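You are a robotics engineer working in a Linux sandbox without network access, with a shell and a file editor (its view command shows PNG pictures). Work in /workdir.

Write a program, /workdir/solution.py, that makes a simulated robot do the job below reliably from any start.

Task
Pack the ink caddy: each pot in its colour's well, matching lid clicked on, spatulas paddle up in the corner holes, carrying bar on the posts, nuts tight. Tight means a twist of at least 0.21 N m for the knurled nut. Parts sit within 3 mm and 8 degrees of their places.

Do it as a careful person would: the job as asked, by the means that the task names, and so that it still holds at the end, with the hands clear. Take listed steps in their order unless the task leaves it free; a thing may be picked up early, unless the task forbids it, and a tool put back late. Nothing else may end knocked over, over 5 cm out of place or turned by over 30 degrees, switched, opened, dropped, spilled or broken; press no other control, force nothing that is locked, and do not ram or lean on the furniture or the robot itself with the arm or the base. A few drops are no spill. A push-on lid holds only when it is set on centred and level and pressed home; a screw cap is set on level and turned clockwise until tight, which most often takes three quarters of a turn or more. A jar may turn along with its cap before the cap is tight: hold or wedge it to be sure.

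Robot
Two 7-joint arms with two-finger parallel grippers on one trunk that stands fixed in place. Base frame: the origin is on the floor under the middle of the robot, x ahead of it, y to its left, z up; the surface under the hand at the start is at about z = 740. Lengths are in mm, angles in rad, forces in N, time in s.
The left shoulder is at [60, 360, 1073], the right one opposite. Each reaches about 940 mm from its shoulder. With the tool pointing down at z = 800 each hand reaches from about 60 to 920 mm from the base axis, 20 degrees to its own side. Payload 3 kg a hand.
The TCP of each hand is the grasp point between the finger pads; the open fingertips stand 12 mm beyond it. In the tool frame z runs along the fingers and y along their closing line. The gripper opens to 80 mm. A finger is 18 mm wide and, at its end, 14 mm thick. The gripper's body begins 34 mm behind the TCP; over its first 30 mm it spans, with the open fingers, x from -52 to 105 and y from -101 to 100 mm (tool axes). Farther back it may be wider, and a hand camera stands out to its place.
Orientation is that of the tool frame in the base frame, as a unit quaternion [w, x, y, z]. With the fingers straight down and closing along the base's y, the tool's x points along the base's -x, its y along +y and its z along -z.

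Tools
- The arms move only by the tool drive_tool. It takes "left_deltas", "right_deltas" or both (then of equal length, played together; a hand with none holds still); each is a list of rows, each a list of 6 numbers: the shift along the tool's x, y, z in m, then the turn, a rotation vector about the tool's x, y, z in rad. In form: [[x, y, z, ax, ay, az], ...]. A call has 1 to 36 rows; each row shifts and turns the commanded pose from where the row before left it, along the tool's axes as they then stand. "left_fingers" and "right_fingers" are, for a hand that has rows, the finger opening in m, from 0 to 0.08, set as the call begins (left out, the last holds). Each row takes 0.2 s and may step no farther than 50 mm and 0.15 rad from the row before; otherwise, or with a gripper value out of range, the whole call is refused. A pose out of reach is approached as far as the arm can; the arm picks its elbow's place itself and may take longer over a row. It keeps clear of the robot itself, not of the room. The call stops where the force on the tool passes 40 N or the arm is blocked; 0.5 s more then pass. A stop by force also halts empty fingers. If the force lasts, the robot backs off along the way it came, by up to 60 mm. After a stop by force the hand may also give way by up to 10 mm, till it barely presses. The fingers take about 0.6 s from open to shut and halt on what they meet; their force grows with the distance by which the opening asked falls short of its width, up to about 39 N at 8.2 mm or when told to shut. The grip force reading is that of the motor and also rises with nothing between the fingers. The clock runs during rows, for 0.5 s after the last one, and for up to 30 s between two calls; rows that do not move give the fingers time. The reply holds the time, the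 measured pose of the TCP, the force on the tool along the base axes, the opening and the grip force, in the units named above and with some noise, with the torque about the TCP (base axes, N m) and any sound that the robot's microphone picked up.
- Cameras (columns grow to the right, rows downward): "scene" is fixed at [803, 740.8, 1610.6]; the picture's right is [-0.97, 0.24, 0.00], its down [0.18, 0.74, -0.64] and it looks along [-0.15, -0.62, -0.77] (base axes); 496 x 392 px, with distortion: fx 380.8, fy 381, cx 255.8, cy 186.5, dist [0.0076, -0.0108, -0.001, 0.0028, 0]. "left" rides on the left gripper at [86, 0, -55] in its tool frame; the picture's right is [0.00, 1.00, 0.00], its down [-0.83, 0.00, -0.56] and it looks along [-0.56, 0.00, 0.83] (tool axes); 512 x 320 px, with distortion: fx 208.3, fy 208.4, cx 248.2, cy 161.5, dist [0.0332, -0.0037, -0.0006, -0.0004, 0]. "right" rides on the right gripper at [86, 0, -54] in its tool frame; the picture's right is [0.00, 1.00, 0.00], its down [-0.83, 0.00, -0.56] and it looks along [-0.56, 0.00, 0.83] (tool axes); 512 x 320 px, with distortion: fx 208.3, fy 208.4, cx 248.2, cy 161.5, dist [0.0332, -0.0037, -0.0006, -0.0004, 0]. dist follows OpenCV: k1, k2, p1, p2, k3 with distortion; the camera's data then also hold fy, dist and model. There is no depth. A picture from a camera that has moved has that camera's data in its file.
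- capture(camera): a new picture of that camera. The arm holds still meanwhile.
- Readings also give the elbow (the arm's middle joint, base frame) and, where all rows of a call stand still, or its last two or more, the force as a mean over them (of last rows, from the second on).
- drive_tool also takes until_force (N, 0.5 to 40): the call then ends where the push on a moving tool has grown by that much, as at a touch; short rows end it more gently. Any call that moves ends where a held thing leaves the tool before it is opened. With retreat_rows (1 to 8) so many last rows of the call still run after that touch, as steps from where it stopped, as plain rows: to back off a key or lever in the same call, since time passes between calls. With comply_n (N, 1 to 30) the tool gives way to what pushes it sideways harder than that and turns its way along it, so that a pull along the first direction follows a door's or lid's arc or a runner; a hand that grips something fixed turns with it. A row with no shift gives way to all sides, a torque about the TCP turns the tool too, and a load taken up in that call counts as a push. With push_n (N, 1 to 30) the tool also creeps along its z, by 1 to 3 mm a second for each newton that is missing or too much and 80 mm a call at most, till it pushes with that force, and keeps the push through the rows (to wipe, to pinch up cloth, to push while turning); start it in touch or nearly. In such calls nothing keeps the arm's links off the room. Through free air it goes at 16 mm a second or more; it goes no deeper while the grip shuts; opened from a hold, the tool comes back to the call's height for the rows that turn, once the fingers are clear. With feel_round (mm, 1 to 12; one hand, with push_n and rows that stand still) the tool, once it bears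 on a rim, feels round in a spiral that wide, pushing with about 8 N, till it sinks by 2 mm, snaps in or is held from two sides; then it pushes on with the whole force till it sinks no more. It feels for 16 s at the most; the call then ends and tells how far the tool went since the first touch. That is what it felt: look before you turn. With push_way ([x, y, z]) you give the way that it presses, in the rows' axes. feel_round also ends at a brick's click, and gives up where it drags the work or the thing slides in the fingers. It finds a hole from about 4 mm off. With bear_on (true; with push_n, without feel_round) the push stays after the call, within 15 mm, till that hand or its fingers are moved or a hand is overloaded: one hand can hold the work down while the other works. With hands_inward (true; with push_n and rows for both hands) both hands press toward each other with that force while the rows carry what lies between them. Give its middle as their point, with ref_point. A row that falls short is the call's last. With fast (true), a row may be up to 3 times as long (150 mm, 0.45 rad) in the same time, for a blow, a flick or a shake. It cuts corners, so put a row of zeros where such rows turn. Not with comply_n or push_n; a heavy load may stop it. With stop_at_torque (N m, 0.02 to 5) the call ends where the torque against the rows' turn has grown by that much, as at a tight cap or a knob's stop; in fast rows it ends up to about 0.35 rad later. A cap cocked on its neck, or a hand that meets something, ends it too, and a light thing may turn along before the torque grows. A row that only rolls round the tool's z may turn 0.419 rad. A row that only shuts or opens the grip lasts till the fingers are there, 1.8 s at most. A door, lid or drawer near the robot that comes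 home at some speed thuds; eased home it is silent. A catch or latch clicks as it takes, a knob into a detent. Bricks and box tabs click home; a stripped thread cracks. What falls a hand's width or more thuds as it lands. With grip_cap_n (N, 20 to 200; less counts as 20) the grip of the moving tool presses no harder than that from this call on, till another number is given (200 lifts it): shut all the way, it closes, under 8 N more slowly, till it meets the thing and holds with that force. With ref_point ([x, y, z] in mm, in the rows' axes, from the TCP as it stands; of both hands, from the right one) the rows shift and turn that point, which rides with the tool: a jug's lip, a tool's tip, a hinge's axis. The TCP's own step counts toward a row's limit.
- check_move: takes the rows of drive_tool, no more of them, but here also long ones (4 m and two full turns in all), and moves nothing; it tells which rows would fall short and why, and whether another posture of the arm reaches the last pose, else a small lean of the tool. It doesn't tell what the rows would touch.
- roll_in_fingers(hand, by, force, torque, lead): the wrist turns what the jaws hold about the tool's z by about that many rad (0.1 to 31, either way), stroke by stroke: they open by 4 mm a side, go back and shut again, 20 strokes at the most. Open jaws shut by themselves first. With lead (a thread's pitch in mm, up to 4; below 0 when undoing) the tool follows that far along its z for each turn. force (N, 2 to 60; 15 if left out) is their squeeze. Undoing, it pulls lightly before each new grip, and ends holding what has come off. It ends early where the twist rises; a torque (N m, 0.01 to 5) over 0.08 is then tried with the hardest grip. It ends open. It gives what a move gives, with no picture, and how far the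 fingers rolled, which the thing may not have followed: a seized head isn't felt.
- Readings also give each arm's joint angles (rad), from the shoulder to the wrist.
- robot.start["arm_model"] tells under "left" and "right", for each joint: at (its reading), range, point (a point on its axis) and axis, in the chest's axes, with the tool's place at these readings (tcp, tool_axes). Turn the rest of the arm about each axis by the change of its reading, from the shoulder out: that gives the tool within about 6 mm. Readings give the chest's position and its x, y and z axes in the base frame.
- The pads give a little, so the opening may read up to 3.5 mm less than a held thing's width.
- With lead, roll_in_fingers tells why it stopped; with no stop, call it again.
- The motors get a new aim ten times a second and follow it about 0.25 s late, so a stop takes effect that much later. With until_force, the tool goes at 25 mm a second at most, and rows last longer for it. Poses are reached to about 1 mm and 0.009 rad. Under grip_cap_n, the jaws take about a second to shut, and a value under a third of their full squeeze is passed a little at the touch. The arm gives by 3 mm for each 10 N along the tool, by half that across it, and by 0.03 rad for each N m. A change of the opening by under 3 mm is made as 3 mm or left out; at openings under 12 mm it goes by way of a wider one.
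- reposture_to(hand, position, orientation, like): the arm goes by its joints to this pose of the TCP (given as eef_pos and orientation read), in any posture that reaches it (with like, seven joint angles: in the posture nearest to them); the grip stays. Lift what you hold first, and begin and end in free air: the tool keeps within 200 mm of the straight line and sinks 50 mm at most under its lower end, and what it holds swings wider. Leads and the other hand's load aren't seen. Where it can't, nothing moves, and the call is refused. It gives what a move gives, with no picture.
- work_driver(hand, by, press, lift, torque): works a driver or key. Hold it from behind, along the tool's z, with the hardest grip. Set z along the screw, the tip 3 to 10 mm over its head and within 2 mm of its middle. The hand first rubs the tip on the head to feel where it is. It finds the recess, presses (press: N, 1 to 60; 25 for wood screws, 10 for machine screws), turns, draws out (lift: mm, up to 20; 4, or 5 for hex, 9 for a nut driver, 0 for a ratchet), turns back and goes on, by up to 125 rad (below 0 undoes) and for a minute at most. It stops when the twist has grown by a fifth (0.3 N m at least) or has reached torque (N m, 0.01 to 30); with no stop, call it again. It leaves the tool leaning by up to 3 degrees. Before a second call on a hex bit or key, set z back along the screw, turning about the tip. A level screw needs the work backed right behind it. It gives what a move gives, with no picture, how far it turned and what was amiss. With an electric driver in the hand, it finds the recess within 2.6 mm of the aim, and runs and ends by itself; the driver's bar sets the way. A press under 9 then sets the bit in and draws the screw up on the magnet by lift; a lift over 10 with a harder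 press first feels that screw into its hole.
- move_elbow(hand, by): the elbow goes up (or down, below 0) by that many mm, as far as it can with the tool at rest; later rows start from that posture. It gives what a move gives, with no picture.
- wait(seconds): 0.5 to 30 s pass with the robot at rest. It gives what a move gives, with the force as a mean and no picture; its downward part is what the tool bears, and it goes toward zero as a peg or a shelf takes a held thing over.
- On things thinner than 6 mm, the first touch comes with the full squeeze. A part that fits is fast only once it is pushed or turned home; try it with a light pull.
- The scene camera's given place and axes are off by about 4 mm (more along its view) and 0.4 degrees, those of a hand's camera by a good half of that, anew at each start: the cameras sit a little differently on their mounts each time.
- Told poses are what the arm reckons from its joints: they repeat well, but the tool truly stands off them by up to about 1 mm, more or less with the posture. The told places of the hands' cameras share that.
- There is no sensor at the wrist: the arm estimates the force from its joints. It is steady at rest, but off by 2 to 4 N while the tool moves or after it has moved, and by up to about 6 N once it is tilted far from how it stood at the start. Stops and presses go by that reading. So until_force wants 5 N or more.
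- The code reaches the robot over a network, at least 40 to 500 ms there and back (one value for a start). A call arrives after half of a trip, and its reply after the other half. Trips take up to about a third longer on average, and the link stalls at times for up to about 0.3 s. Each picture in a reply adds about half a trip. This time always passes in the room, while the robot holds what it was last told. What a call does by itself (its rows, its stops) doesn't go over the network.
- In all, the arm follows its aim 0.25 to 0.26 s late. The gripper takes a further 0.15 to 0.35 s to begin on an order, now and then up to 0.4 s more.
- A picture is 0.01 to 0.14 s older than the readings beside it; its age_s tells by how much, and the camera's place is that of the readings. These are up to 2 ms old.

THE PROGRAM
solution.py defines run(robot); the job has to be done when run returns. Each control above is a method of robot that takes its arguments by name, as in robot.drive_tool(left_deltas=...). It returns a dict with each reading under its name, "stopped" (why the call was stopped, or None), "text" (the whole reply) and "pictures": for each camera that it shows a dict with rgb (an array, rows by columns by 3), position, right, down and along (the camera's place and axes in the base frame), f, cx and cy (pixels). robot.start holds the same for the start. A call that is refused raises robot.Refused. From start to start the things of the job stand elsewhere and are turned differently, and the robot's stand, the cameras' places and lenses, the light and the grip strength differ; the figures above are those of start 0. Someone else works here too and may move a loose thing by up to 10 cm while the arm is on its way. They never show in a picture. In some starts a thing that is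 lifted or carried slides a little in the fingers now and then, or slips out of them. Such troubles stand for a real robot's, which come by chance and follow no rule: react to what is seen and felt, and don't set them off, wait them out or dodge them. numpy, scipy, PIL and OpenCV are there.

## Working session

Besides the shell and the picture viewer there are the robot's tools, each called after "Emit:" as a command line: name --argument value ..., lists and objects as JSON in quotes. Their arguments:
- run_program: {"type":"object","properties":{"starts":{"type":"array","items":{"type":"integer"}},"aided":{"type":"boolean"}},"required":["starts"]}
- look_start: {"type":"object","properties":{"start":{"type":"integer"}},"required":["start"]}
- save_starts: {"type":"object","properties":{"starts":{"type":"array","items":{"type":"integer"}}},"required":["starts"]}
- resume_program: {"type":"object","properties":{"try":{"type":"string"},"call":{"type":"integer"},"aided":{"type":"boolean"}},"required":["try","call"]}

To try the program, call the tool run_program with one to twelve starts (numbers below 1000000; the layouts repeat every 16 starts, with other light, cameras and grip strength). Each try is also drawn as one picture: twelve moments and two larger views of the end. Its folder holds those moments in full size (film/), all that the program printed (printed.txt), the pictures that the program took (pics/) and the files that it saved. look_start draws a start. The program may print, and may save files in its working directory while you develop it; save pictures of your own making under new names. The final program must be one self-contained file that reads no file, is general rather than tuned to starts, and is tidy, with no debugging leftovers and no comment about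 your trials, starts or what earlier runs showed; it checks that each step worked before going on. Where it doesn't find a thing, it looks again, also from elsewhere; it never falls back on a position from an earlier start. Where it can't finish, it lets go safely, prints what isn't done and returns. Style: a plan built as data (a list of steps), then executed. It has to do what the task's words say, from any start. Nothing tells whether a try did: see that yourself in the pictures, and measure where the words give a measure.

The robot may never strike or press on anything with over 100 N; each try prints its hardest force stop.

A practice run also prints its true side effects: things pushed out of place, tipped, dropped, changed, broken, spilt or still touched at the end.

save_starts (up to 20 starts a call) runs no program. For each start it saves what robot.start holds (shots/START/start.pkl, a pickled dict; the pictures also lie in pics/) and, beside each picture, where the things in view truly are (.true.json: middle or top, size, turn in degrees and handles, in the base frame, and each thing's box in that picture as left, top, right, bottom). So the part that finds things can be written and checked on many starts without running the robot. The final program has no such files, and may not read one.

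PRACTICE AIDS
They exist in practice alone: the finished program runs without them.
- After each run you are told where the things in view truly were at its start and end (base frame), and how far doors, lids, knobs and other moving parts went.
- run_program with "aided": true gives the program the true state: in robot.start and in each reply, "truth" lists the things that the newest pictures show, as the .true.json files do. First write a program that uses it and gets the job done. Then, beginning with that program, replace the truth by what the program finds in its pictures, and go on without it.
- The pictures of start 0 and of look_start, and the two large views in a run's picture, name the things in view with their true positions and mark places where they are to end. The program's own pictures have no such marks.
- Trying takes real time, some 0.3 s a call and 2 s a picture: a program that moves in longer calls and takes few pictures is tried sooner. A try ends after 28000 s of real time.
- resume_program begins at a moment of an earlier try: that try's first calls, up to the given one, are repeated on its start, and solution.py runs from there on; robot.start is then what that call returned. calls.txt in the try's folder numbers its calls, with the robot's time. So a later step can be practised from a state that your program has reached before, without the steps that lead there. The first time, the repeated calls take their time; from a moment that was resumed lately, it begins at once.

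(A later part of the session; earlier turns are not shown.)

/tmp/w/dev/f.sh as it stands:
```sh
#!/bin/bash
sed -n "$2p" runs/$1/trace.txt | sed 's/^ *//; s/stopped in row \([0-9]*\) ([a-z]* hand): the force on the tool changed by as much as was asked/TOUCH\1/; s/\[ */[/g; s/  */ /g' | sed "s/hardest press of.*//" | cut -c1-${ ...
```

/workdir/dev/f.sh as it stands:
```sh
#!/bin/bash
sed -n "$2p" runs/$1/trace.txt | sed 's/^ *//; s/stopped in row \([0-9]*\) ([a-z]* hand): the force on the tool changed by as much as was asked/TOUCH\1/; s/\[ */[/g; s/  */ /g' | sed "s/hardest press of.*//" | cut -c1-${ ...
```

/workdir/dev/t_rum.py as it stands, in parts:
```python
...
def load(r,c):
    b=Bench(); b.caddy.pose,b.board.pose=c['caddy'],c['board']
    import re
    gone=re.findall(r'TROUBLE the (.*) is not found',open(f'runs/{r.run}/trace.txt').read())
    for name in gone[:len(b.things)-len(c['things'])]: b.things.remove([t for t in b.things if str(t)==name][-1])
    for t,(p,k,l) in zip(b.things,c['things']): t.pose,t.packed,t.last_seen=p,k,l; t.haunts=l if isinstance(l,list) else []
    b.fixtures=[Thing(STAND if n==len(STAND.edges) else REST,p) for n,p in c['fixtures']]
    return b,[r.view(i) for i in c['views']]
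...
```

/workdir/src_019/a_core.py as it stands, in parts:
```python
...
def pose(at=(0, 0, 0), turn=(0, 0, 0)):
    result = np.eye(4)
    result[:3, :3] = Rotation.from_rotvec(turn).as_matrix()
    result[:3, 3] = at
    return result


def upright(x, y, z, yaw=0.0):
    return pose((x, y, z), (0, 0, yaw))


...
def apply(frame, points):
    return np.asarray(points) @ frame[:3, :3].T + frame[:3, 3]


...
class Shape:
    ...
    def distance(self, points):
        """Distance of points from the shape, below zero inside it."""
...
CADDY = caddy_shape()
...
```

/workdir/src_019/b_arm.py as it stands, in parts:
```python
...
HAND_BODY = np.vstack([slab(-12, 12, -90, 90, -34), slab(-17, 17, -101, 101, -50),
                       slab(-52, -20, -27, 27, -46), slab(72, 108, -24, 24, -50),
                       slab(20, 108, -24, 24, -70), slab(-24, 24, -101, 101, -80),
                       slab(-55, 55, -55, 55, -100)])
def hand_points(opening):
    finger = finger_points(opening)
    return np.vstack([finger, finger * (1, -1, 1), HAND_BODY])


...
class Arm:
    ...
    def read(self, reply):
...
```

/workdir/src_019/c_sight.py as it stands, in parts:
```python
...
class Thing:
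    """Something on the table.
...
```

```bash
cd /workdir && dev/f.sh 019_start157 672,751 200; echo ======; dev/f.sh 019_start161 882,952 200
```

```text
== seat spatula None
hunt ['spatula']
#388 t829 l n14 [400.9 561.3 1046.5 y29.8 t0.6] F[2.1, -0.7, 0.6] o80.0 
#389 t833 r n11 [607.5 -162.1 990.3 y-35.1 t6.1] F[-0.5, -0.7, 2.4] o80.0 fingers=0.08 
#390 capture right
#391 t838 r n14 [606.0 -161.9 992.4 y65.1 t5.9] F[0.2, -1.1, 2.0] o80.0 fingers=0.08 
#392 capture right
#393 t842 r n14 [606.6 -161.9 991.8 y165.4 t5.9] F[0.5, -0.4, 0.3] o80.0 fingers=0.08 
#394 capture right
measure nut [493.4 -39.2 740.0 y0.0 t0.0] d[0.2 1.4 -0. ] s0.76 n72
measure nut [577.4 -96.3 753.3 y0.0 t0.0] d[-0.3 1.2 -0.2] s0.71 n206
measure spatula [692.9 -340.4 752.0 y-0.3 t0.1] d[0.1 -2.7 -0.1] s0.63 n119
rummage spatula #390 at [606.9 -160.8] mid [607.2 -163.4 757.6] t90 0.63 0.47 0.43 | other 0.47
pin_down
#395 t857 r n8 [606.9 -164.2 912.1 y114.5 t5.8] F[-0.1, -0.1, 2.3] o80.0 fingers=0.08 
#396 capture right
#397 t861 r n14 [606.5 -164.2 911.8 y19.7 t6.1] F[2.3, -0.1, 0.2] o80.0 fingers=0.08 
#398 capture right
#399 t865 r n13 [606.6 -164.5 912.2 y-70.6 t5.9] F[1.0, -1.2, 0.0] o80.0 fingers=0.08 
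#400 capture right
closer spatula #396 at [607.2 -163.4] mid [607.5 -163.3 757. ] t90 0.63 0.63 0.37 | other 0.26
pinned spatula [598.7 -221.3 757.0 y83.7 t90.0] 0.63
hunted []
#401 t876 r n22 [606.1 -160.7 911.8 y82.8 t33.9] F[1.3, -0.5, 1.4] o37.4 fingers=0.038 
#402 t880 r n9 [607.0 -161.1 833.5 y83.0 t34.2] F[2.4, 0.5, 0.7] o37.4 force=12 
#403 capture right
measure spatula [598.7 -221.4 756.4 y84.6 t89.5] d[-0.1 -0. -0.5] s0.73 n117
pick spatula right cost 51.2 (0, 0, 62) (0, -56, 0) [606.7 -159.9 769.6 y82.6 t33.5]
#404 t882 r n1 [605.9 -161.0 819.8 y82.5 t33.5] F[2.2, -0.2, 2.3] o25.7 fingers=0.026 
#405 t886 r n16 [606.8 -161.4 776.4 y82.4 t33.1] F[1.3, -0.7, 1.6] o25.7 force=7 TOUCH15
!! TROUBLE the hand met something above the spatula
recover
#406 t887 r n1 [606.8 -161.3 776.4 y82.6 t33.3] F[1.4, -0.6, 1.5] o25.7 
#407 t888 r n1 [606.8 -161.3 776.4 y82.6 t33.3] F[1.4, -0.6, 1.4] o30.4 fingers=0.0307 
#408 t890 r n7 [607.0 -161.4 912.1 y82.5 t33.2] F[1.4, -1.3, 2.6] o30.4 
#409 t894 r n17 [399.5 -560.6 1051.1 y-29.9 t0.3] F[0.4, 0.4, 1.3] o30.4 
#410 t898 l n14 [701.1 61.9 973.9 y-25.0 t6.5] F[0.1, 0.5, -0.3] o80.0 fingers=0.08 
#411 capture left
caddy True [700.9 62.0 751.8 y0.4 t0.0] s0.76 n480
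== seat spatula [598.7 -221.4 756.4 y84.6 t89.5]
hunt []
hunted []
#412 t904 l n14 [399.9 561.1 1049.3 y29.9 t0.2] F[2.7, 1.9, 1.7] o80.0 
#413 t908 r n17 [608.5 -161.7 911.7 y82.4 t33.4] F[1.8, 0.7, 2.2] o37.4 fingers=0.038 
#414 t912 r n9 [606.5 -162.0 833.7 y82.2 t33.3] F[1.7, 0.6, 2.6] o37.4 force=12 
#415 capture right
measure spatula [598.5 -221.2 756.6 y83.0 t89.7] d[-0.1 0.1 0.2] s0.70 n109
pick spatula right cost 51.2 (0, 0, 62) (0, -56, 0) [606.6 -159.8 769.5 y82.5 t33.7]
#416 t914 r n1 [606.1 -160.9 819.4 y82.5 t33.8] F[1.3, 0.0, 1.5] o25.7 fingers=0.026 
#417 t917 r n15 [605.6 -160.8 778.9 y82.6 t33.6] F[0.8, -0.8, 1.1] o25.7 force=7 TOUCH14
!! TROUBLE the hand met something above the spatula
recover
#418 t918 r n1 [605.5 -160.8 778.8 y82.7 t33.8] F[0.7, -1.0, 0.9] o25.7 
#419 t920 r n1 [605.5 -160.8 778.8 y82.7 t33.8] F[0.7, -0.9, 1.0] o30.4 fingers=0.0307 
#420 t922 r n7 [605.5 -161.0 911.4 y82.8 t33.7] F[2.3, -0.7, 1.6] o30.4 
#421 t926 r n17 [399.8 -561.3 1051.0 y-29.9 t0.1] F[0.5, -0.1, 0.4] o30.4 
#422 t929 l n14 [701.7 60.4 977.4 y-24.9 t6.0] F[1.4, 0.4, -0.3] o80.0 fingers=0.08 
#423 capture left
caddy True [700.6 61.7 751.9 y0.4 t0.0] s0.76 n484
== seat spatula [598.5 -221.2 756.6 y83.0 t89.7]
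hunt []
hunted []
#424 t936 l n14 [400.8 560.6 1050.1 y29.8 t0.2] F[4.3, 0.2, 0.5] o80.0 
#425 t940 r n17 [607.4 -161.4 909.8 y82.7 t33.8] F[1.2, 0.3, 0.3] o37.4 fingers=0.038 
#426 t944 r n9 [606.4 -161.3 835.3 y82.3 t33.9] F[3.0, 2.1, 0.7] o37.4 force=12 
#427 capture right
measure spatula [598.6 -221.4 756.2 y83.3 t89.3] d[0.1 -0.2 -0.4] s0.69 n109
pick spatula right cost 52.7 (0, 0, 62) (0, -56, 0) [606.7 -160.0 769.6 y82.5 t33.3]
#428 t946 r n1 [606.0 -161.1 819.3 y82.4 t33.5] F[1.7, -0.3, 2.3] o25.7 fingers=0.026 
#429 t950 r n15 [607.0 -160.4 773.9 y82.6 t32.3] F[0.5, -2.0, 3.2] o25.7 force=7 TOUCH15
!! TROUBLE the hand met something above the spatula
recover
#430 t951 r n1 [606.8 -160.3 773.9 y82.5 t32.4] F[1.5, -1.4, 3.0] o25.7 
#431 t952 r n1 [606.7 -160.3 774.0 y82.6 t32.4] F[0.6, -0.7, 3.0] o30.4 fingers=0.0307 
#432 t954 r n7 [606.8 -159.2 911.5 y82.7 t32.6] F[3.7, 0.6, 0.3] o30.4 
#433 t958 r n17 [400.4 -561.2 1052.3 y-29.9 t0.4] F[1.2, 0.0, 2.0] o30.4 
#434 t962 l n14 [701.9 63.2 977.1 y-24.8 t6.2] F[0.1, -1.2, -0.3] o80.0 fingers=0.08 
#435 capture left
caddy True [700.9 61.8 752.0 y0.3 t0.0] s0.77 n475
!! FAILED spatula
======
== screw_on nut None
hunt ['nut']
#514 t1164 l n10 [704.1 268.9 991.5 y46.7 t6.0] F[-0.7, 0.1, -2.0] o79.8 fingers=0.08 
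#515 capture left
#516 t1168 l n14 [702.9 268.2 992.0 y-53.1 t6.1] F[0.3, 0.3, -1.5] o79.8 fingers=0.08 
#517 capture left
#518 t1172 l n14 [702.7 268.2 991.9 y-153.1 t6.1] F[-0.2, -0.2, -0.7] o79.8 fingers=0.08 
#519 capture left
rummage nut #515 at [703.3 269.1] mid [704.8 308. 760.3] t2 0.70 0.70 0.29 | other 0.29
pin_down
#520 t1178 l n8 [704.6 307.2 912.2 y-99.7 t6.0] F[-0.3, 0.4, -1.8] o79.8 fingers=0.08 
#521 capture left
#522 t1183 l n14 [704.7 307.0 912.2 y-4.6 t6.0] F[-0.4, -0.9, -1.0] o79.8 fingers=0.08 
#523 capture left
#524 t1186 l n13 [704.7 307.1 912.3 y85.5 t5.6] F[-1.1, -0.1, -1.4] o79.8 fingers=0.08 
#525 capture left
closer nut #521 at [704.8 308. ] mid [704.7 308.1 760.2] t2 0.70 0.70 0.70 | other
pinned nut [704.4 308.0 752.1 y-120.1 t1.7] 0.70
hunted []
#526 t1195 l n23 [705.1 307.5 912.6 y-80.0 t0.3] F[-0.4, 0.5, -0.9] o49.7 fingers=0.05 
#527 t1199 l n10 [703.9 307.1 831.9 y-80.0 t0.2] F[-0.2, -0.6, -1.0] o49.7 force=12 
#528 capture left
measure nut [704.7 308.0 752.0 y0.0 t0.0] d[0.3 -0. -0.1] s0.71 n70
pick nut left cost 149.1 (0, 0, 10.5) (280, 0, 0) [704.7 308.0 767.0 y-80.0 t0.0]
#529 t1201 l n1 [704.5 308.1 816.9 y-80.0 t0.3] F[-0.9, -0.8, -0.9] o37.7 fingers=0.038 
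#530 t1203 l n15 [704.8 306.9 809.4 y-80.0 t0.3] F[-1.1, -0.6, 0.4] o37.7 force=7 TOUCH5
!! TROUBLE the hand met something above the nut
recover
#531 t1204 l n1 [704.8 307.0 809.5 y-80.0 t0.3] F[-0.8, -1.0, -0.1] o37.7 
#532 t1205 l n1 [704.2 307.7 809.9 y-80.1 t0.2] F[-0.9, -0.9, 1.2] o42.7 fingers=0.0427 
#533 t1207 l n6 [704.5 307.8 911.4 y-80.0 t0.2] F[-2.0, -1.3, -1.3] o42.7 
#534 t1210 l n9 [701.7 108.8 976.3 y-21.1 t5.8] F[-0.2, -0.2, -0.6] o79.8 fingers=0.08 
#535 capture left
caddy True [701.8 110.0 751.7 y0.1 t0.0] s0.75 n230
== screw_on nut [704.7 308.0 752.0 y0.0 t0.0]
hunt []
hunted []
#536 t1214 l n9 [705.1 308.0 912.0 y-80.3 t0.3] F[0.0, -1.1, -1.7] o49.7 fingers=0.05 
#537 t1218 l n10 [704.7 307.8 831.3 y-80.0 t0.3] F[-0.5, 0.9, -2.0] o49.7 force=12 
#538 capture left
measure nut [704.7 307.8 751.9 y0.0 t0.0] d[-0.1 -0.3 -0.1] s0.72 n70
pick nut left cost 147.0 (0, 0, 10.5) (280, 0, 0) [704.7 307.8 766.9 y-80.0 t0.0]
#539 t1220 l n1 [704.7 307.9 816.6 y-80.0 t0.3] F[-2.8, 0.5, -0.4] o37.7 fingers=0.038 
#540 t1222 l n15 [704.6 307.0 809.6 y-80.0 t0.2] F[-0.2, -1.0, 0.0] o37.7 force=7 TOUCH5
!! TROUBLE the hand met something above the nut
recover
#541 t1223 l n1 [704.6 307.2 809.5 y-80.0 t0.3] F[-0.5, -0.9, 0.7] o37.7 
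#542 t1224 l n1 [704.5 307.2 809.8 y-80.0 t0.2] F[-0.5, -0.5, -0.6] o42.7 fingers=0.0427 
#543 t1226 l n6 [704.6 307.4 911.4 y-80.0 t0.4] F[-1.2, 0.6, -1.5] o42.7 
#544 t1229 l n9 [702.2 110.5 975.9 y-21.2 t6.2] F[-0.9, 1.9, -0.6] o79.8 fingers=0.08 
#545 capture left
caddy True [702.0 110.2 751.9 y0.1 t0.0] s0.72 n229
== screw_on nut [704.7 307.8 751.9 y0.0 t0.0]
hunt []
hunted []
#546 t1233 l n10 [704.3 306.2 911.1 y-90.0 t0.3] F[-0.7, -0.3, -1.7] o49.7 fingers=0.05 
#547 t1237 l n9 [704.0 308.0 832.2 y-89.8 t0.3] F[-0.4, -0.3, -1.1] o49.7 force=12 
#548 capture left
measure nut [704.9 307.9 751.8 y0.0 t0.0] d[0.2 0.1 -0.1] s0.71 n70
pick nut left cost 147.5 (0, 0, 10.5) (270, 0, 0) [704.9 307.9 766.8 y-90.0 t0.0]
#549 t1239 l n1 [704.4 308.0 817.0 y-89.8 t0.4] F[-0.7, -0.2, -1.3] o37.7 fingers=0.038 
#550 t1241 l n15 [704.5 307.6 809.8 y-89.9 t0.4] F[0.5, -0.8, -1.2] o37.7 force=7 TOUCH4
!! TROUBLE the hand met something above the nut
recover
#551 t1242 l n1 [704.5 307.7 809.8 y-89.8 t0.4] F[0.1, -0.3, -1.1] o37.7 
#552 t1243 l n1 [704.4 307.7 809.9 y-89.8 t0.2] F[-0.2, -0.2, -1.1] o42.7 fingers=0.0427 
#553 t1245 l n6 [704.5 307.0 912.2 y-89.8 t0.2] F[-0.8, -1.9, -1.6] o42.7 
#554 t1248 l n10 [700.8 109.4 974.1 y-21.5 t6.4] F[-0.9, 0.6, -0.3] o79.8 fingers=0.08 
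#555 capture left
caddy True [701.9 110.3 751.9 y0.1 t0.0] s0.71 n235
!! FAILED nut
```

```bash
cd /workdir && cat dev/lab.py | head -50; cat dev/pics.py; cat dev/t_case.py; cat dev/sect.py | head -30
```

```text
import time,pickle,json,glob,sys,os
for _f in sorted(glob.glob('src/[a-z]_*.py')): exec(compile(open(_f).read(),_f,'exec'))
np.set_printoptions(precision=2,suppress=True,linewidth=220)
def truth(s):
    d={}
    for f in sorted(glob.glob(f'shots/{s%16}/pics/*.true.json')):
        for t in json.load(open(f))['things']: d[(t['name'],tuple(t['centre']))]=t
    return list(d.values())
def true_caddy(s):
    b=[t for t in truth(s) if 'bar' in t['name']][0]['centre']; return upright(b[0]-132,b[1],BOARD_Z)
class Stub:
    def __init__(s,start): s.start=start
    def capture(s,camera): return s.next
def load_views(run):
    log=pickle.load(open(f'runs/{run}/log.pkl','rb')); st=Stub(log[0][2]); arms={h:Arm(st,h) for h in('left','right')}; out=[]
    for i,(n,kw,r) in enumerate(log):
        if n=='capture' and kw['camera']!='scene':
            st.next=r; a=arms[kw['camera']]; v=a.look(); v.side=a.side; v.i=i; v.tool=a.tool; v.opening=a.opening; out.append(v)
        elif n not in('capture','check_move'):
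            for a in arms.values(): a.read(r)
    return log,arms,out
def draw(view,items,scale=3,crop=None,others=(),size=None):
    """items: (shape,pose)"""
    im=view.rgb[...,::-1].astype(np.uint8)
    if crop is not None:
        c=view.pixels(np.array(crop[0],float)); h=crop[1]*view.focal[0]/max(30,((crop[0]-view.eye)@view.camera[:3,2])); scale=(size or 300)/(2*h); o=c-h; W=H=size or 300
    else: o=np.zeros(2); H,W=[int(x*scale) for x in im.shape[:2]]
    M=np.array([[scale,0,-o[0]*scale],[0,scale,-o[1]*scale]]); im=cv2.warpAffine(im,M,(W,H),flags=cv2.INTER_CUBIC)
    for sh,fr in items:
        P,T=view.outline(sh,fr,others)
        if len(P):
            for u in (view.pixels(P)-o)*scale: cv2.circle(im,(int(u[0]*16),int(u[1]*16)),14,(255,255,0),-1,cv2.LINE_AA,4)
    cv2.putText(im,str(getattr(view,'i','')),(3,13),0,0.45,(0,255,255),1)
    return im
def sheet(ims,cols,name='view/a.png'):
    ims=list(ims)
    while len(ims)%cols: ims.append(np.zeros_like(ims[0]))
    cv2.imwrite(name,np.vstack([np.hstack(ims[i:i+cols]) for i in range(0,len(ims),cols)]))
def old_views(run):
    log=pickle.load(open(f'runs/{run}/log.pkl','rb')); st=Stub(pickle.load(open('shots/6/start.pkl','rb'))); arms={h:Arm(st,h) for h in('left','right')}; he=pickle.load(open('dev/he.pkl','rb')); out={}
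    for h,d in (('left',he[:6]),('right',he[6:])): arms[h].mount=pose(d[:3],d[3:]/1000)
    for i,l in enumerate(log):
        if l['cam']=='scene': continue
        a=arms[l['cam']]; a.read(l); st.next=l; v=a.look(); v.side=a.side; v.i=i; v.tool=a.tool; v.opening=a.opening; v.tag=l['tag']; out[i]=v
    return out
def survey_views(s):
    log,arms,views=load_views(f'008_start{s}')
    for v,(i,h,m) in zip(views,pickle.load(open('dev/mounts.pkl','rb'))[s]): v.set_mount(m)
    return views
def pic(run,i,cam):
import sys,glob,cv2,os,pickle,numpy as np
"""pics.py scale cols run:idx ... -> view/a.png (idx: python expr of call numbers)"""
sc,cols=float(sys.argv[1]),int(sys.argv[2]); ims=[]
for a in sys.argv[3:]:
    run,idx=a.split(':',1); idx=eval(idx); idx=[idx] if isinstance(idx,int) else idx
    log=pickle.load(open(f'runs/{run}/log.pkl','rb')); fs=sorted((int(os.path.basename(f).split('_')[0]),f) for f in glob.glob(f'runs/{run}/pics/*.png'))
    files=dict(zip([i for i,l in enumerate(log) if l[0]=='capture'],[f for k,f in fs if k]))
    for i in idx:
        if i in files:
            im=cv2.resize(cv2.imread(files[i]),(int(512*sc),int(320*sc)),interpolation=cv2.INTER_CUBIC if sc>1 else cv2.INTER_AREA)
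            cv2.putText(im,f"{run[9:]}#{i}",(4,14),0,0.5,(0,255,255),1); ims.append(im)
while len(ims)%cols: ims.append(np.zeros_like(ims[0]))
cv2.imwrite('view/a.png',np.vstack([np.hstack(ims[i:i+cols]) for i in range(0,len(ims),cols)])); print(len(ims))
exec(open('dev/t_plan.py').read().replace("__name__=='__main__'","False"))
exec(open('dev/t_rum.py').read().replace("__name__=='__main__'","False").replace("exec(open('dev/lab.py').read())",""))
def case(n,call,what):
    cache=pickle.load(open('dev/found.pkl','rb'))
    run=[x for x in sorted(os.listdir('runs')) if x.endswith(f'start{n}')][-1]; r=Run(run)
    c=[c for c in pickle.load(open(f'runs/{run}/cases.pkl','rb')) if c['call']==call][0]
    b,views=load(r,c); t=[t for t in b.missing() if what in str(t) and t.last_seen is not None][-1]
    if (run,call,what) not in cache: cache[(run,call,what)]=b.rummage(t,views,c['at'],130,t.haunts[-4:])[0].pose; pickle.dump(cache,open('dev/found.pkl','wb'))
    t.pose=cache[(run,call,what)]; p=Packer(r.stub); p.bench=b; p.wells=dict(zip(['pink','black','green','blue','yellow','red'],WELLS))
    return p,b,t
import sys; sys.path.insert(0,'dev')
from cam import *
import pickle
from scipy.spatial.transform import Rotation as Rot
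def views(f='dev/views.pkl'):
    out=[]
    for p,R,K,D,rgb,h in pickle.load(open(f,'rb')):
        c=Cam.__new__(Cam); c.p,c.R,c.K,c.D,c.rgb,c.h=p,R,K,D,rgb,h; out.append(c)
    return out
def plane(c,o,a,b,ar,br,res=0.1,grid=10,gain=1.0):
    """image of plane o + s*a + t*b ; s to the right, t up"""
    S,T=np.meshgrid(np.arange(ar[0],ar[1],res),np.arange(br[1],br[0],-res))
    uv=c.project(np.array(o,float)+S[...,None]*np.array(a,float)+T[...,None]*np.array(b,float)).astype(np.float32)
    im=cv2.remap(c.rgb,uv[...,0],uv[...,1],cv2.INTER_CUBIC)[...,::-1].copy()
    im=(255*(im/255.)**(1/gain)).astype(np.uint8)
    for s in np.arange(np.ceil(ar[0]/grid)*grid,ar[1],grid):
        x=int(round((s-ar[0])/res)); im[::4,x]=(255,255,0); cv2.putText(im,'%g'%s,(x+1,im.shape[0]-4),0,0.35,(0,255,255),1)
    for t in np.arange(np.ceil(br[0]/grid)*grid,br[1],grid):
        y=min(im.shape[0]-1,int(round((br[1]-t)/res))); im[y,::4]=(255,255,0); cv2.putText(im,'%g'%t,(1,y-2),0,0.35,(0,255,255),1)
    return im
def side(c,xy,ar,br,**k):
    d=np.array([xy[0]-c.p[0],xy[1]-c.p[1],0]); d/=np.linalg.norm(d)
    return plane(c,[xy[0],xy[1],0],[d[1],-d[0],0],[0,0,1],ar,br,**k)
def hcat(ims):
    H=max(i.shape[0] for i in ims); return np.hstack([cv2.copyMakeBorder(i,0,H-i.shape[0],0,4,0) for i in ims])
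def vcat(ims):
    W=max(i.shape[1] for i in ims); return np.vstack([cv2.copyMakeBorder(i,0,4,0,W-i.shape[1],0) for i in ims])
```

```bash
cd /workdir && python3 dev/pics.py 1.3 2 019_start157:396,398,400,403 && cat > /tmp/t1.py <<'E'
exec(open('dev/lab.py').read())
log=pickle.load(open('runs/019_start157/log.pkl','rb'))
for i in (405,417,429):
    r=log[i][2]; w,x,y,z=r['right_orientation']; T=pose(r['right_eef_pos'],Rotation.from_quat([x,y,z,w]).as_rotvec())
    print(i,T[:3].round(2).tolist(), r['right_contact_force'], r['right_moment'], r['right_elbow'], r['right_joint angles'])
    print(r['text'][:600])
    P=apply(T,hand_points(26)); c=Thing(CADDY,upright(701,61,752)); d=c.distance(P); k=d.argmin(); print('caddy',d[k],hand_points(26)[k],P[k]); k=P[:,2].argsort()[-1]
    B=apply(T,HAND_BODY); k=B[:,2].argmin(); print('low',HAND_BODY[k],B[k])
E
python3 /tmp/t1.py
```

```text
4
405 [[-0.11, -0.99, -0.07, 606.8], [-0.83, 0.13, -0.54, -161.4], [0.55, -0.01, -0.84, 776.4]] [1.3, -0.7, 1.6] [0.25, 0.16, 0.07] [295.0, -220.9, 1251.9] [0.565, 0.737, -0.105, 1.785, -0.473, 1.021, -0.632]
t: 886.1
left_eef_pos: [400.9, 561.2, 1046.6]
left_orientation: [0.002, -0.257, 0.966, -0.003]
left_contact_force: [1.5, 0.6, 2.1]
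left_moment: [-0.02, 0.28, -0.03]
left_opening: 80.0
left_gripper_force: 0.2
left_joint angles: [-0.405, -0.442, -0.127, 2.587, -0.056, 0.991, 0.03]
left_elbow: [-0.1, 345.9, 1394.1]
right_eef_pos: [606.8, -161.4, 776.4]
right_orientation: [-0.212, -0.631, 0.721, -0.19]
right_contact_force: [1.3, -0.7, 1.6]
right_moment: [0.25, 0.16, 0.07]
right_opening: 25.7
right_gripper_force: 0.1
right_joint angles: [0.565, 0.737, -0.105, 1.785, -0.473, 1.021, -0.632]
right_elb
caddy 10.54457792734263 [-52.   0. -46.] [615.71 -93.3  786.54]
low [-52.  27. -46.] [588.94 -89.77 786.37]
417 [[-0.11, -0.99, -0.07, 605.6], [-0.83, 0.13, -0.55, -160.8], [0.55, -0.0, -0.83, 778.9]] [0.8, -0.8, 1.1] [0.28, 0.19, 0.01] [295.0, -221.0, 1253.0] [0.564, 0.735, -0.099, 1.784, -0.478, 1.033, -0.632]
t: 917.3
left_eef_pos: [400.3, 560.5, 1049.3]
left_orientation: [0.002, -0.258, 0.966, -0.001]
left_contact_force: [1.9, 1.3, 0.5]
left_moment: [-0.13, 0.33, -0.03]
left_opening: 80.0
left_gripper_force: 0.0
left_joint angles: [-0.408, -0.449, -0.12, 2.587, -0.058, 0.998, 0.037]
left_elbow: [-1.9, 344.0, 1393.0]
right_eef_pos: [605.6, -160.8, 778.9]
right_orientation: [-0.216, -0.632, 0.719, -0.192]
right_contact_force: [0.8, -0.8, 1.1]
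right_moment: [0.28, 0.19, 0.01]
right_opening: 25.7
right_gripper_force: 0.1
right_joint angles: [0.564, 0.735, -0.099, 1.784, -0.478, 1.033, -0.632]
right_el
caddy 12.4413044239202 [-52.   0. -46.] [614.33 -92.59 788.44]
low [-52.  27. -46.] [587.55 -89.15 788.36]
429 [[-0.11, -0.99, -0.06, 607.0], [-0.84, 0.13, -0.53, -160.4], [0.53, -0.01, -0.85, 773.9]] [0.5, -2.0, 3.2] [0.51, 0.05, 0.09] [296.9, -224.0, 1251.8] [0.546, 0.738, -0.087, 1.789, -0.482, 1.007, -0.628]
t: 949.8
left_eef_pos: [401.5, 560.6, 1050.5]
left_orientation: [-0.001, -0.257, 0.966, -0.001]
left_contact_force: [4.0, 0.1, -2.2]
left_moment: [-0.1, 0.55, -0.1]
left_opening: 80.0
left_gripper_force: 0.1
left_joint angles: [-0.41, -0.442, -0.117, 2.576, -0.056, 1.007, 0.035]
left_elbow: [-0.1, 344.0, 1394.1]
right_eef_pos: [607.0, -160.4, 773.9]
right_orientation: [-0.207, -0.634, 0.722, -0.186]
right_contact_force: [0.5, -2.0, 3.2]
right_moment: [0.51, 0.05, 0.09]
right_opening: 25.7
right_gripper_force: 0.1
right_joint angles: [0.546, 0.738, -0.087, 1.789, -0.482, 1.007, -0.628]
right_el
caddy 8.991660212754255 [-52.   0. -46.] [615.67 -92.42 784.99]
low [-52.  27. -46.] [588.89 -88.97 784.83]
```

View /workdir/view/a.png

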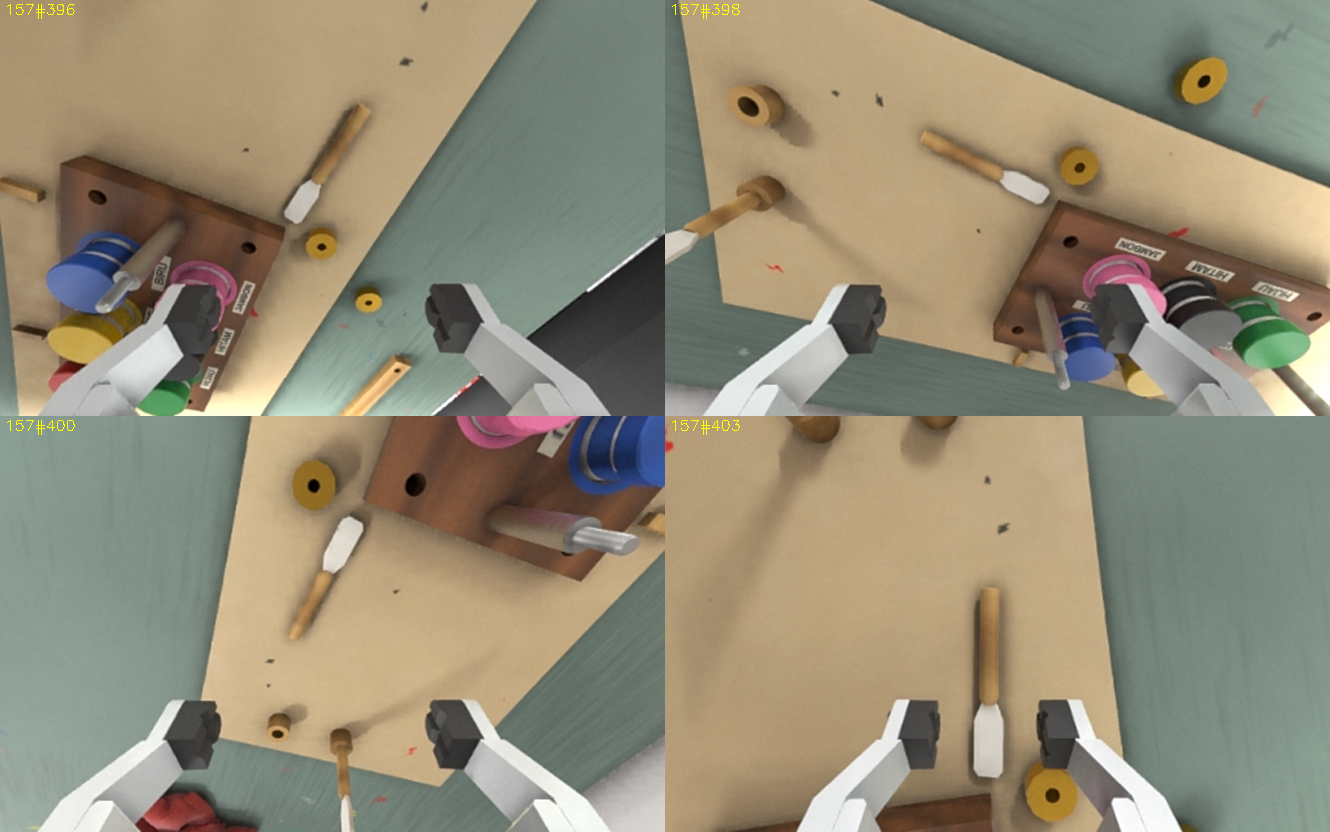

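```bash
cd /workdir && cat > /tmp/t1.py <<'E'
exec(open('dev/lab.py').read())
log=pickle.load(open('runs/019_start157/log.pkl','rb'))
for i in (402,404,405,406,407,408,414,416,417,418,419,420,426,428,429,430,431,432):
    r=log[i][2]; print(i,r['right_eef_pos'], r['right_contact_force'], r['right_moment'], r['text'].split('\n')[-2:] if r['stopped'] else '')
log=pickle.load(open('runs/019_start156/log.pkl','rb'))
for i,h in ((425,'left'),(426,'left'),(427,'left'),(435,'left'),(436,'left'),(437,'left'),(452,'right'),(453,'right'),(454,'right')):
    r=log[i][2]; print(i,r[h+'_eef_pos'], r[h+'_contact_force'], r[h+'_moment'])
E
python3 /tmp/t1.py; ls runs/019_start157/film; python3 -c "
import cv2
a=cv2.imread('start0/pics/000_scene.png'); print(a.shape)"
```

```text
402 [607.0, -161.1, 833.5] [2.4, 0.5, 0.7] [0.07, 0.31, 0.1] 
404 [605.9, -161.0, 819.8] [2.2, -0.2, 2.3] [0.31, 0.18, 0.05] 
405 [606.8, -161.4, 776.4] [1.3, -0.7, 1.6] [0.25, 0.16, 0.07] ['chest axes: [[1.0, 0.0, 0.0], [0.0, 1.0, 0.0001], [0.0, -0.0001, 1.0]]', "stopped in row 15 (right hand): the force on the tool changed by as much as was asked; the commanded pose now lies on the row's line, as far along as the tool got"]
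406 [606.8, -161.3, 776.4] [1.4, -0.6, 1.5] [0.26, 0.15, 0.05] 
407 [606.8, -161.3, 776.4] [1.4, -0.6, 1.4] [0.25, 0.15, 0.05] 
408 [607.0, -161.4, 912.1] [1.4, -1.3, 2.6] [0.36, 0.14, 0.02] 
414 [606.5, -162.0, 833.7] [1.7, 0.6, 2.6] [0.28, 0.15, 0.14] 
416 [606.1, -160.9, 819.4] [1.3, 0.0, 1.5] [0.17, 0.31, 0.24] 
417 [605.6, -160.8, 778.9] [0.8, -0.8, 1.1] [0.28, 0.19, 0.01] ['chest axes: [[1.0, 0.0, 0.0001], [0.0, 1.0, 0.0], [-0.0001, 0.0, 1.0]]', "stopped in row 14 (right hand): the force on the tool changed by as much as was asked; the commanded pose now lies on the row's line, as far along as the tool got"]
418 [605.5, -160.8, 778.8] [0.7, -1.0, 0.9] [0.31, 0.17, 0.05] 
419 [605.5, -160.8, 778.8] [0.7, -0.9, 1.0] [0.29, 0.17, 0.01] 
420 [605.5, -161.0, 911.4] [2.3, -0.7, 1.6] [0.43, 0.21, 0.0] 
426 [606.4, -161.3, 835.3] [3.0, 2.1, 0.7] [-0.14, 0.34, 0.16] 
428 [606.0, -161.1, 819.3] [1.7, -0.3, 2.3] [0.21, 0.31, 0.15] 
429 [607.0, -160.4, 773.9] [0.5, -2.0, 3.2] [0.51, 0.05, 0.09] ['chest axes: [[1.0, 0.0, 0.0001], [0.0, 1.0, 0.0], [-0.0001, 0.0, 1.0]]', "stopped in row 15 (right hand): the force on the tool changed by as much as was asked; the commanded pose now lies on the row's line, as far along as the tool got"]
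430 [606.8, -160.3, 773.9] [1.5, -1.4, 3.0] [0.4, 0.19, -0.02] 
431 [606.7, -160.3, 774.0] [0.6, -0.7, 3.0] [0.37, 0.1, 0.09] 
432 [606.8, -159.2, 911.5] [3.7, 0.6, 0.3] [-0.03, 0.46, -0.07] 
425 [590.8, -79.8, 817.4] [1.1, 1.4, 0.6] [-0.02, 0.18, -0.11]
426 [591.7, -80.8, 775.6] [1.1, -0.7, 3.9] [0.15, 0.08, -0.19]
427 [591.7, -80.7, 775.5] [0.9, -1.0, 4.3] [0.18, 0.07, -0.17]
435 [588.6, -78.6, 817.0] [0.4, 0.0, 0.7] [0.01, -0.03, 0.0]
436 [589.6, -79.8, 777.1] [0.2, 0.1, 1.2] [-0.06, 0.04, -0.13]
437 [588.9, -78.9, 777.3] [1.0, 0.1, 1.8] [-0.04, 0.1, -0.08]
452 [591.6, -80.7, 815.4] [1.7, -1.7, 0.4] [0.08, 0.07, 0.0]
453 [592.2, -80.6, 770.1] [-0.2, -2.4, 1.0] [0.14, -0.12, 0.04]
454 [592.3, -80.5, 770.4] [-0.5, -2.4, 1.0] [0.13, -0.13, 0.05]
00_0s.png
01_59s.png
02_112s.png
03_185s.png
04_289s.png
05_457s.png
06_632s.png
07_877s.png
08_1087s.png
09_1357s.png
10_1602s.png
11_1965s.png
(392, 496, 3)
```

```bash
cd /workdir && dev/f.sh 019_start163 915,1000 170 | grep -v "^#.*capture" | head -70; python3 dev/pics.py 1 3 "019_start163:range(530,575)"
```

```text
== screw_on nut [447.9 121.8 739.9 y0.0 t0.0]
hunt []
hunted []
#535 t1058 l n3 [652.0 169.9 971.8 y-90.1 t0.3] F[1.9, -0.3, 0.3] o32.9 
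#536 t1061 l n13 [499.7 340.8 1119.4 y-0.2 t0.6] F[1.7, -0.8, 1.0] o32.9 
#537 t1064 l n0 [500.3 340.0 1119.9 y0.1 t0.3] F[1.1, -1.8, 0.8] o32.9 
#538 t1069 l n23 [448.9 121.0 911.0 y-170.0 t0.3] F[0.8, 0.3, 0.6] o50.0 fingers=0.05 
#539 t1073 l n11 [448.1 120.7 819.9 y-169.9 t0.2] F[0.9, -0.2, 0.9] o50.0 force=12 
measure nut [446.9 123.0 739.9 y0.0 t0.0] d[-1.1 1.2 -0.1] s0.68 n71
measure nut [512.9 103.6 751.8 y0.0 t0.0] d[0.3 -0.1 -0. ] s0.66 n67
pick nut left cost 1.3 (0, 0, 10.5) (190, 0, 0) [446.9 123.0 754.9 y-170.0 t0.0]
#541 t1075 l n1 [447.3 122.8 804.8 y-169.9 t0.2] F[1.3, -0.7, 0.8] o38.1 fingers=0.038 
#542 t1078 l n15 [446.1 121.6 755.0 y-170.1 t0.2] F[2.6, -1.9, 2.7] o38.1 force=7 
#543 t1079 l n1 [446.0 121.6 754.9 y-170.1 t0.2] F[2.5, -1.8, 2.7] o27.4 n=60 fingers=0 
#544 t1081 l n1 [446.6 121.9 782.3 y-170.1 t0.2] F[1.1, -1.5, -0.4] o27.4 
#545 t1082 l n1 [446.8 121.9 781.6 y-170.1 t0.1] F[1.5, -1.8, 0.4] o33.3 fingers=0.033 
!! INDUCED DROP
!! TROUBLE the left arm was stopped: the held thing left the tool
recover
#546 t1083 l n1 [446.7 121.9 781.6 y-170.1 t0.1] F[1.6, -1.8, 0.4] o33.3 
!! LOST nut [447.6 122.9 766.6 y-170.0 t0.1]
#547 t1084 l n1 [446.8 121.9 781.6 y-170.1 t0.1] F[1.5, -1.7, 0.5] o38.5 fingers=0.0383 
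#548 t1086 l n7 [447.0 121.6 912.7 y-170.1 t0.2] F[3.2, -2.2, 1.4] o38.5 
#549 t1091 l n21 [651.2 108.0 974.2 y-23.0 t6.3] F[1.8, -0.1, 0.5] o79.9 fingers=0.08 
caddy True [651.6 109.8 751.8 y-0.3 t0.0] s0.73 n219
== screw_on nut None
hunt ['nut']
#551 t1093 l n8 [447.7 122.9 991.7 y23.8 t6.1] F[2.5, -0.5, 2.2] o79.9 fingers=0.08 
#553 t1097 l n14 [448.6 122.4 991.7 y-76.7 t6.4] F[0.8, -1.1, -0.9] o79.9 fingers=0.08 
#555 t1100 l n14 [447.1 122.9 991.7 y-176.6 t5.8] F[1.8, -0.8, 0.4] o79.9 fingers=0.08 
measure nut [513.3 103.6 751.8 y0.0 t0.0] d[0.4 -0. -0.1] s0.68 n199
rummage nut #552 at [447.6 122.9] mid [512.2 104.3 764.2] t12 0.41 0.37 0.26 | other 0.37
pin_down
#557 t1106 l n8 [512.0 103.6 912.1 y-124.3 t6.1] F[0.7, -0.8, 1.2] o79.9 fingers=0.08 
#559 t1110 l n14 [512.3 103.3 912.5 y-29.9 t6.0] F[2.2, -1.0, 0.4] o79.9 fingers=0.08 
#561 t1113 l n13 [511.8 103.8 912.1 y60.8 t5.9] F[-0.3, -1.6, -1.1] o79.9 fingers=0.08 
closer nut #558 at [512.2 104.3] mid [513.8 104.8 764.8] t3 0.23 0.20 0.18 | other 0.20
pinned nut [513.2 104.9 756.7 y-60.0 t3.1] 0.23
#563 t1117 l n5 [640.9 109.9 991.9 y31.4 t6.2] F[1.1, -1.2, -1.5] o79.9 fingers=0.08 
#565 t1121 l n14 [641.2 109.0 991.3 y-68.0 t5.8] F[1.0, -0.8, 1.2] o79.9 fingers=0.08 
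#567 t1124 l n14 [641.3 109.4 991.6 y-168.9 t6.5] F[1.7, -2.1, -0.3] o79.9 fingers=0.08 
measure nut [513.3 104.1 751.6 y0.0 t0.0] d[-0. 0.6 -0.1] s0.71 n200
rummage nut #564 at [641. 110.] mid [574.5 184.1 793.8] t78 0.34 0.29 0.28 | other 0.28
#569 t1130 l n8 [419.4 347.7 993.2 y-146.2 t5.8] F[1.0, -1.6, -0.4] o79.9 fingers=0.08 
#571 t1134 l n14 [421.8 350.5 992.0 y-46.4 t5.8] F[1.4, -2.0, -0.5] o79.9 fingers=0.08 
#573 t1137 l n14 [421.3 351.0 991.6 y53.5 t5.8] F[0.7, -2.8, 0.7] o79.9 fingers=0.08 
rummage nut #570 at [421.2 350.2] mid [550.5 238.5 767.9] t84 0.18 0.16 0.16 | other 0.16
#575 t1143 l n12 [417.9 -131.4 992.3 y1.0 t6.0] F[1.8, -2.3, 2.9] o79.9 fingers=0.08 
#577 t1146 l n14 [420.7 -130.2 992.1 y-98.8 t5.8] F[2.5, -0.9, 1.1] o79.9 fingers=0.08 
#579 t1150 l n14 [420.8 -129.8 992.3 y161.5 t5.8] F[2.0, -1.6, 0.7] o79.9 fingers=0.08 
rummage nut #576 at [420.8 -129.8] mid [477.1 -250.9 761.9] t63 0.18 0.15 0.14 | other 0.15
#581 t1156 l n12 [640.1 349.8 992.2 y-145.9 t6.1] F[0.8, -2.8, 0.4] o79.9 fingers=0.08 
#583 t1159 l n14 [642.0 349.3 991.9 y-45.7 t6.2] F[1.9, -1.4, 1.6] o79.9 fingers=0.08 
#585 t1163 l n14 [641.2 349.3 991.5 y53.8 t5.8] F[1.1, -0.6, 0.1] o79.9 fingers=0.08 
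rummage nut #582 at [641.2 350. ] mid [651.2 267.6 781.2] t69 0.28 0.22 0.21 | other 0.22
#587 t1168 l n8 [400.4 559.6 1049.9 y30.0 t0.3] F[1.5, -0.6, 0.3] o79.9 
#588 t1171 r n12 [639.7 -128.0 989.7 y-33.2 t6.0] F[0.1, 0.0, -0.1] o79.9 fingers=0.08 
#590 t1175 r n14 [640.8 -128.8 992.9 y66.7 t6.3] F[-0.9, 1.0, 0.4] o79.9 fingers=0.08 
#592 t1179 r n14 [640.9 -130.2 991.6 y166.5 t6.0] F[0.7, -1.0, 0.3] o79.9 fingers=0.08 
rummage nut #589 at [640.8 -130. ] mid [582.5 -16.7 839.2] t93 0.28 0.25 0.23 | other 0.25
#594 t1188 r n27 [398.8 -557.8 1050.2 y-30.3 t0.1] F[0.4, 0.6, -0.1] o79.9 
#595 t1191 l n13 [746.9 144.6 990.7 y36.2 t25.2] F[0.7, -2.8, 1.1] o79.9 fingers=0.08 
15
```

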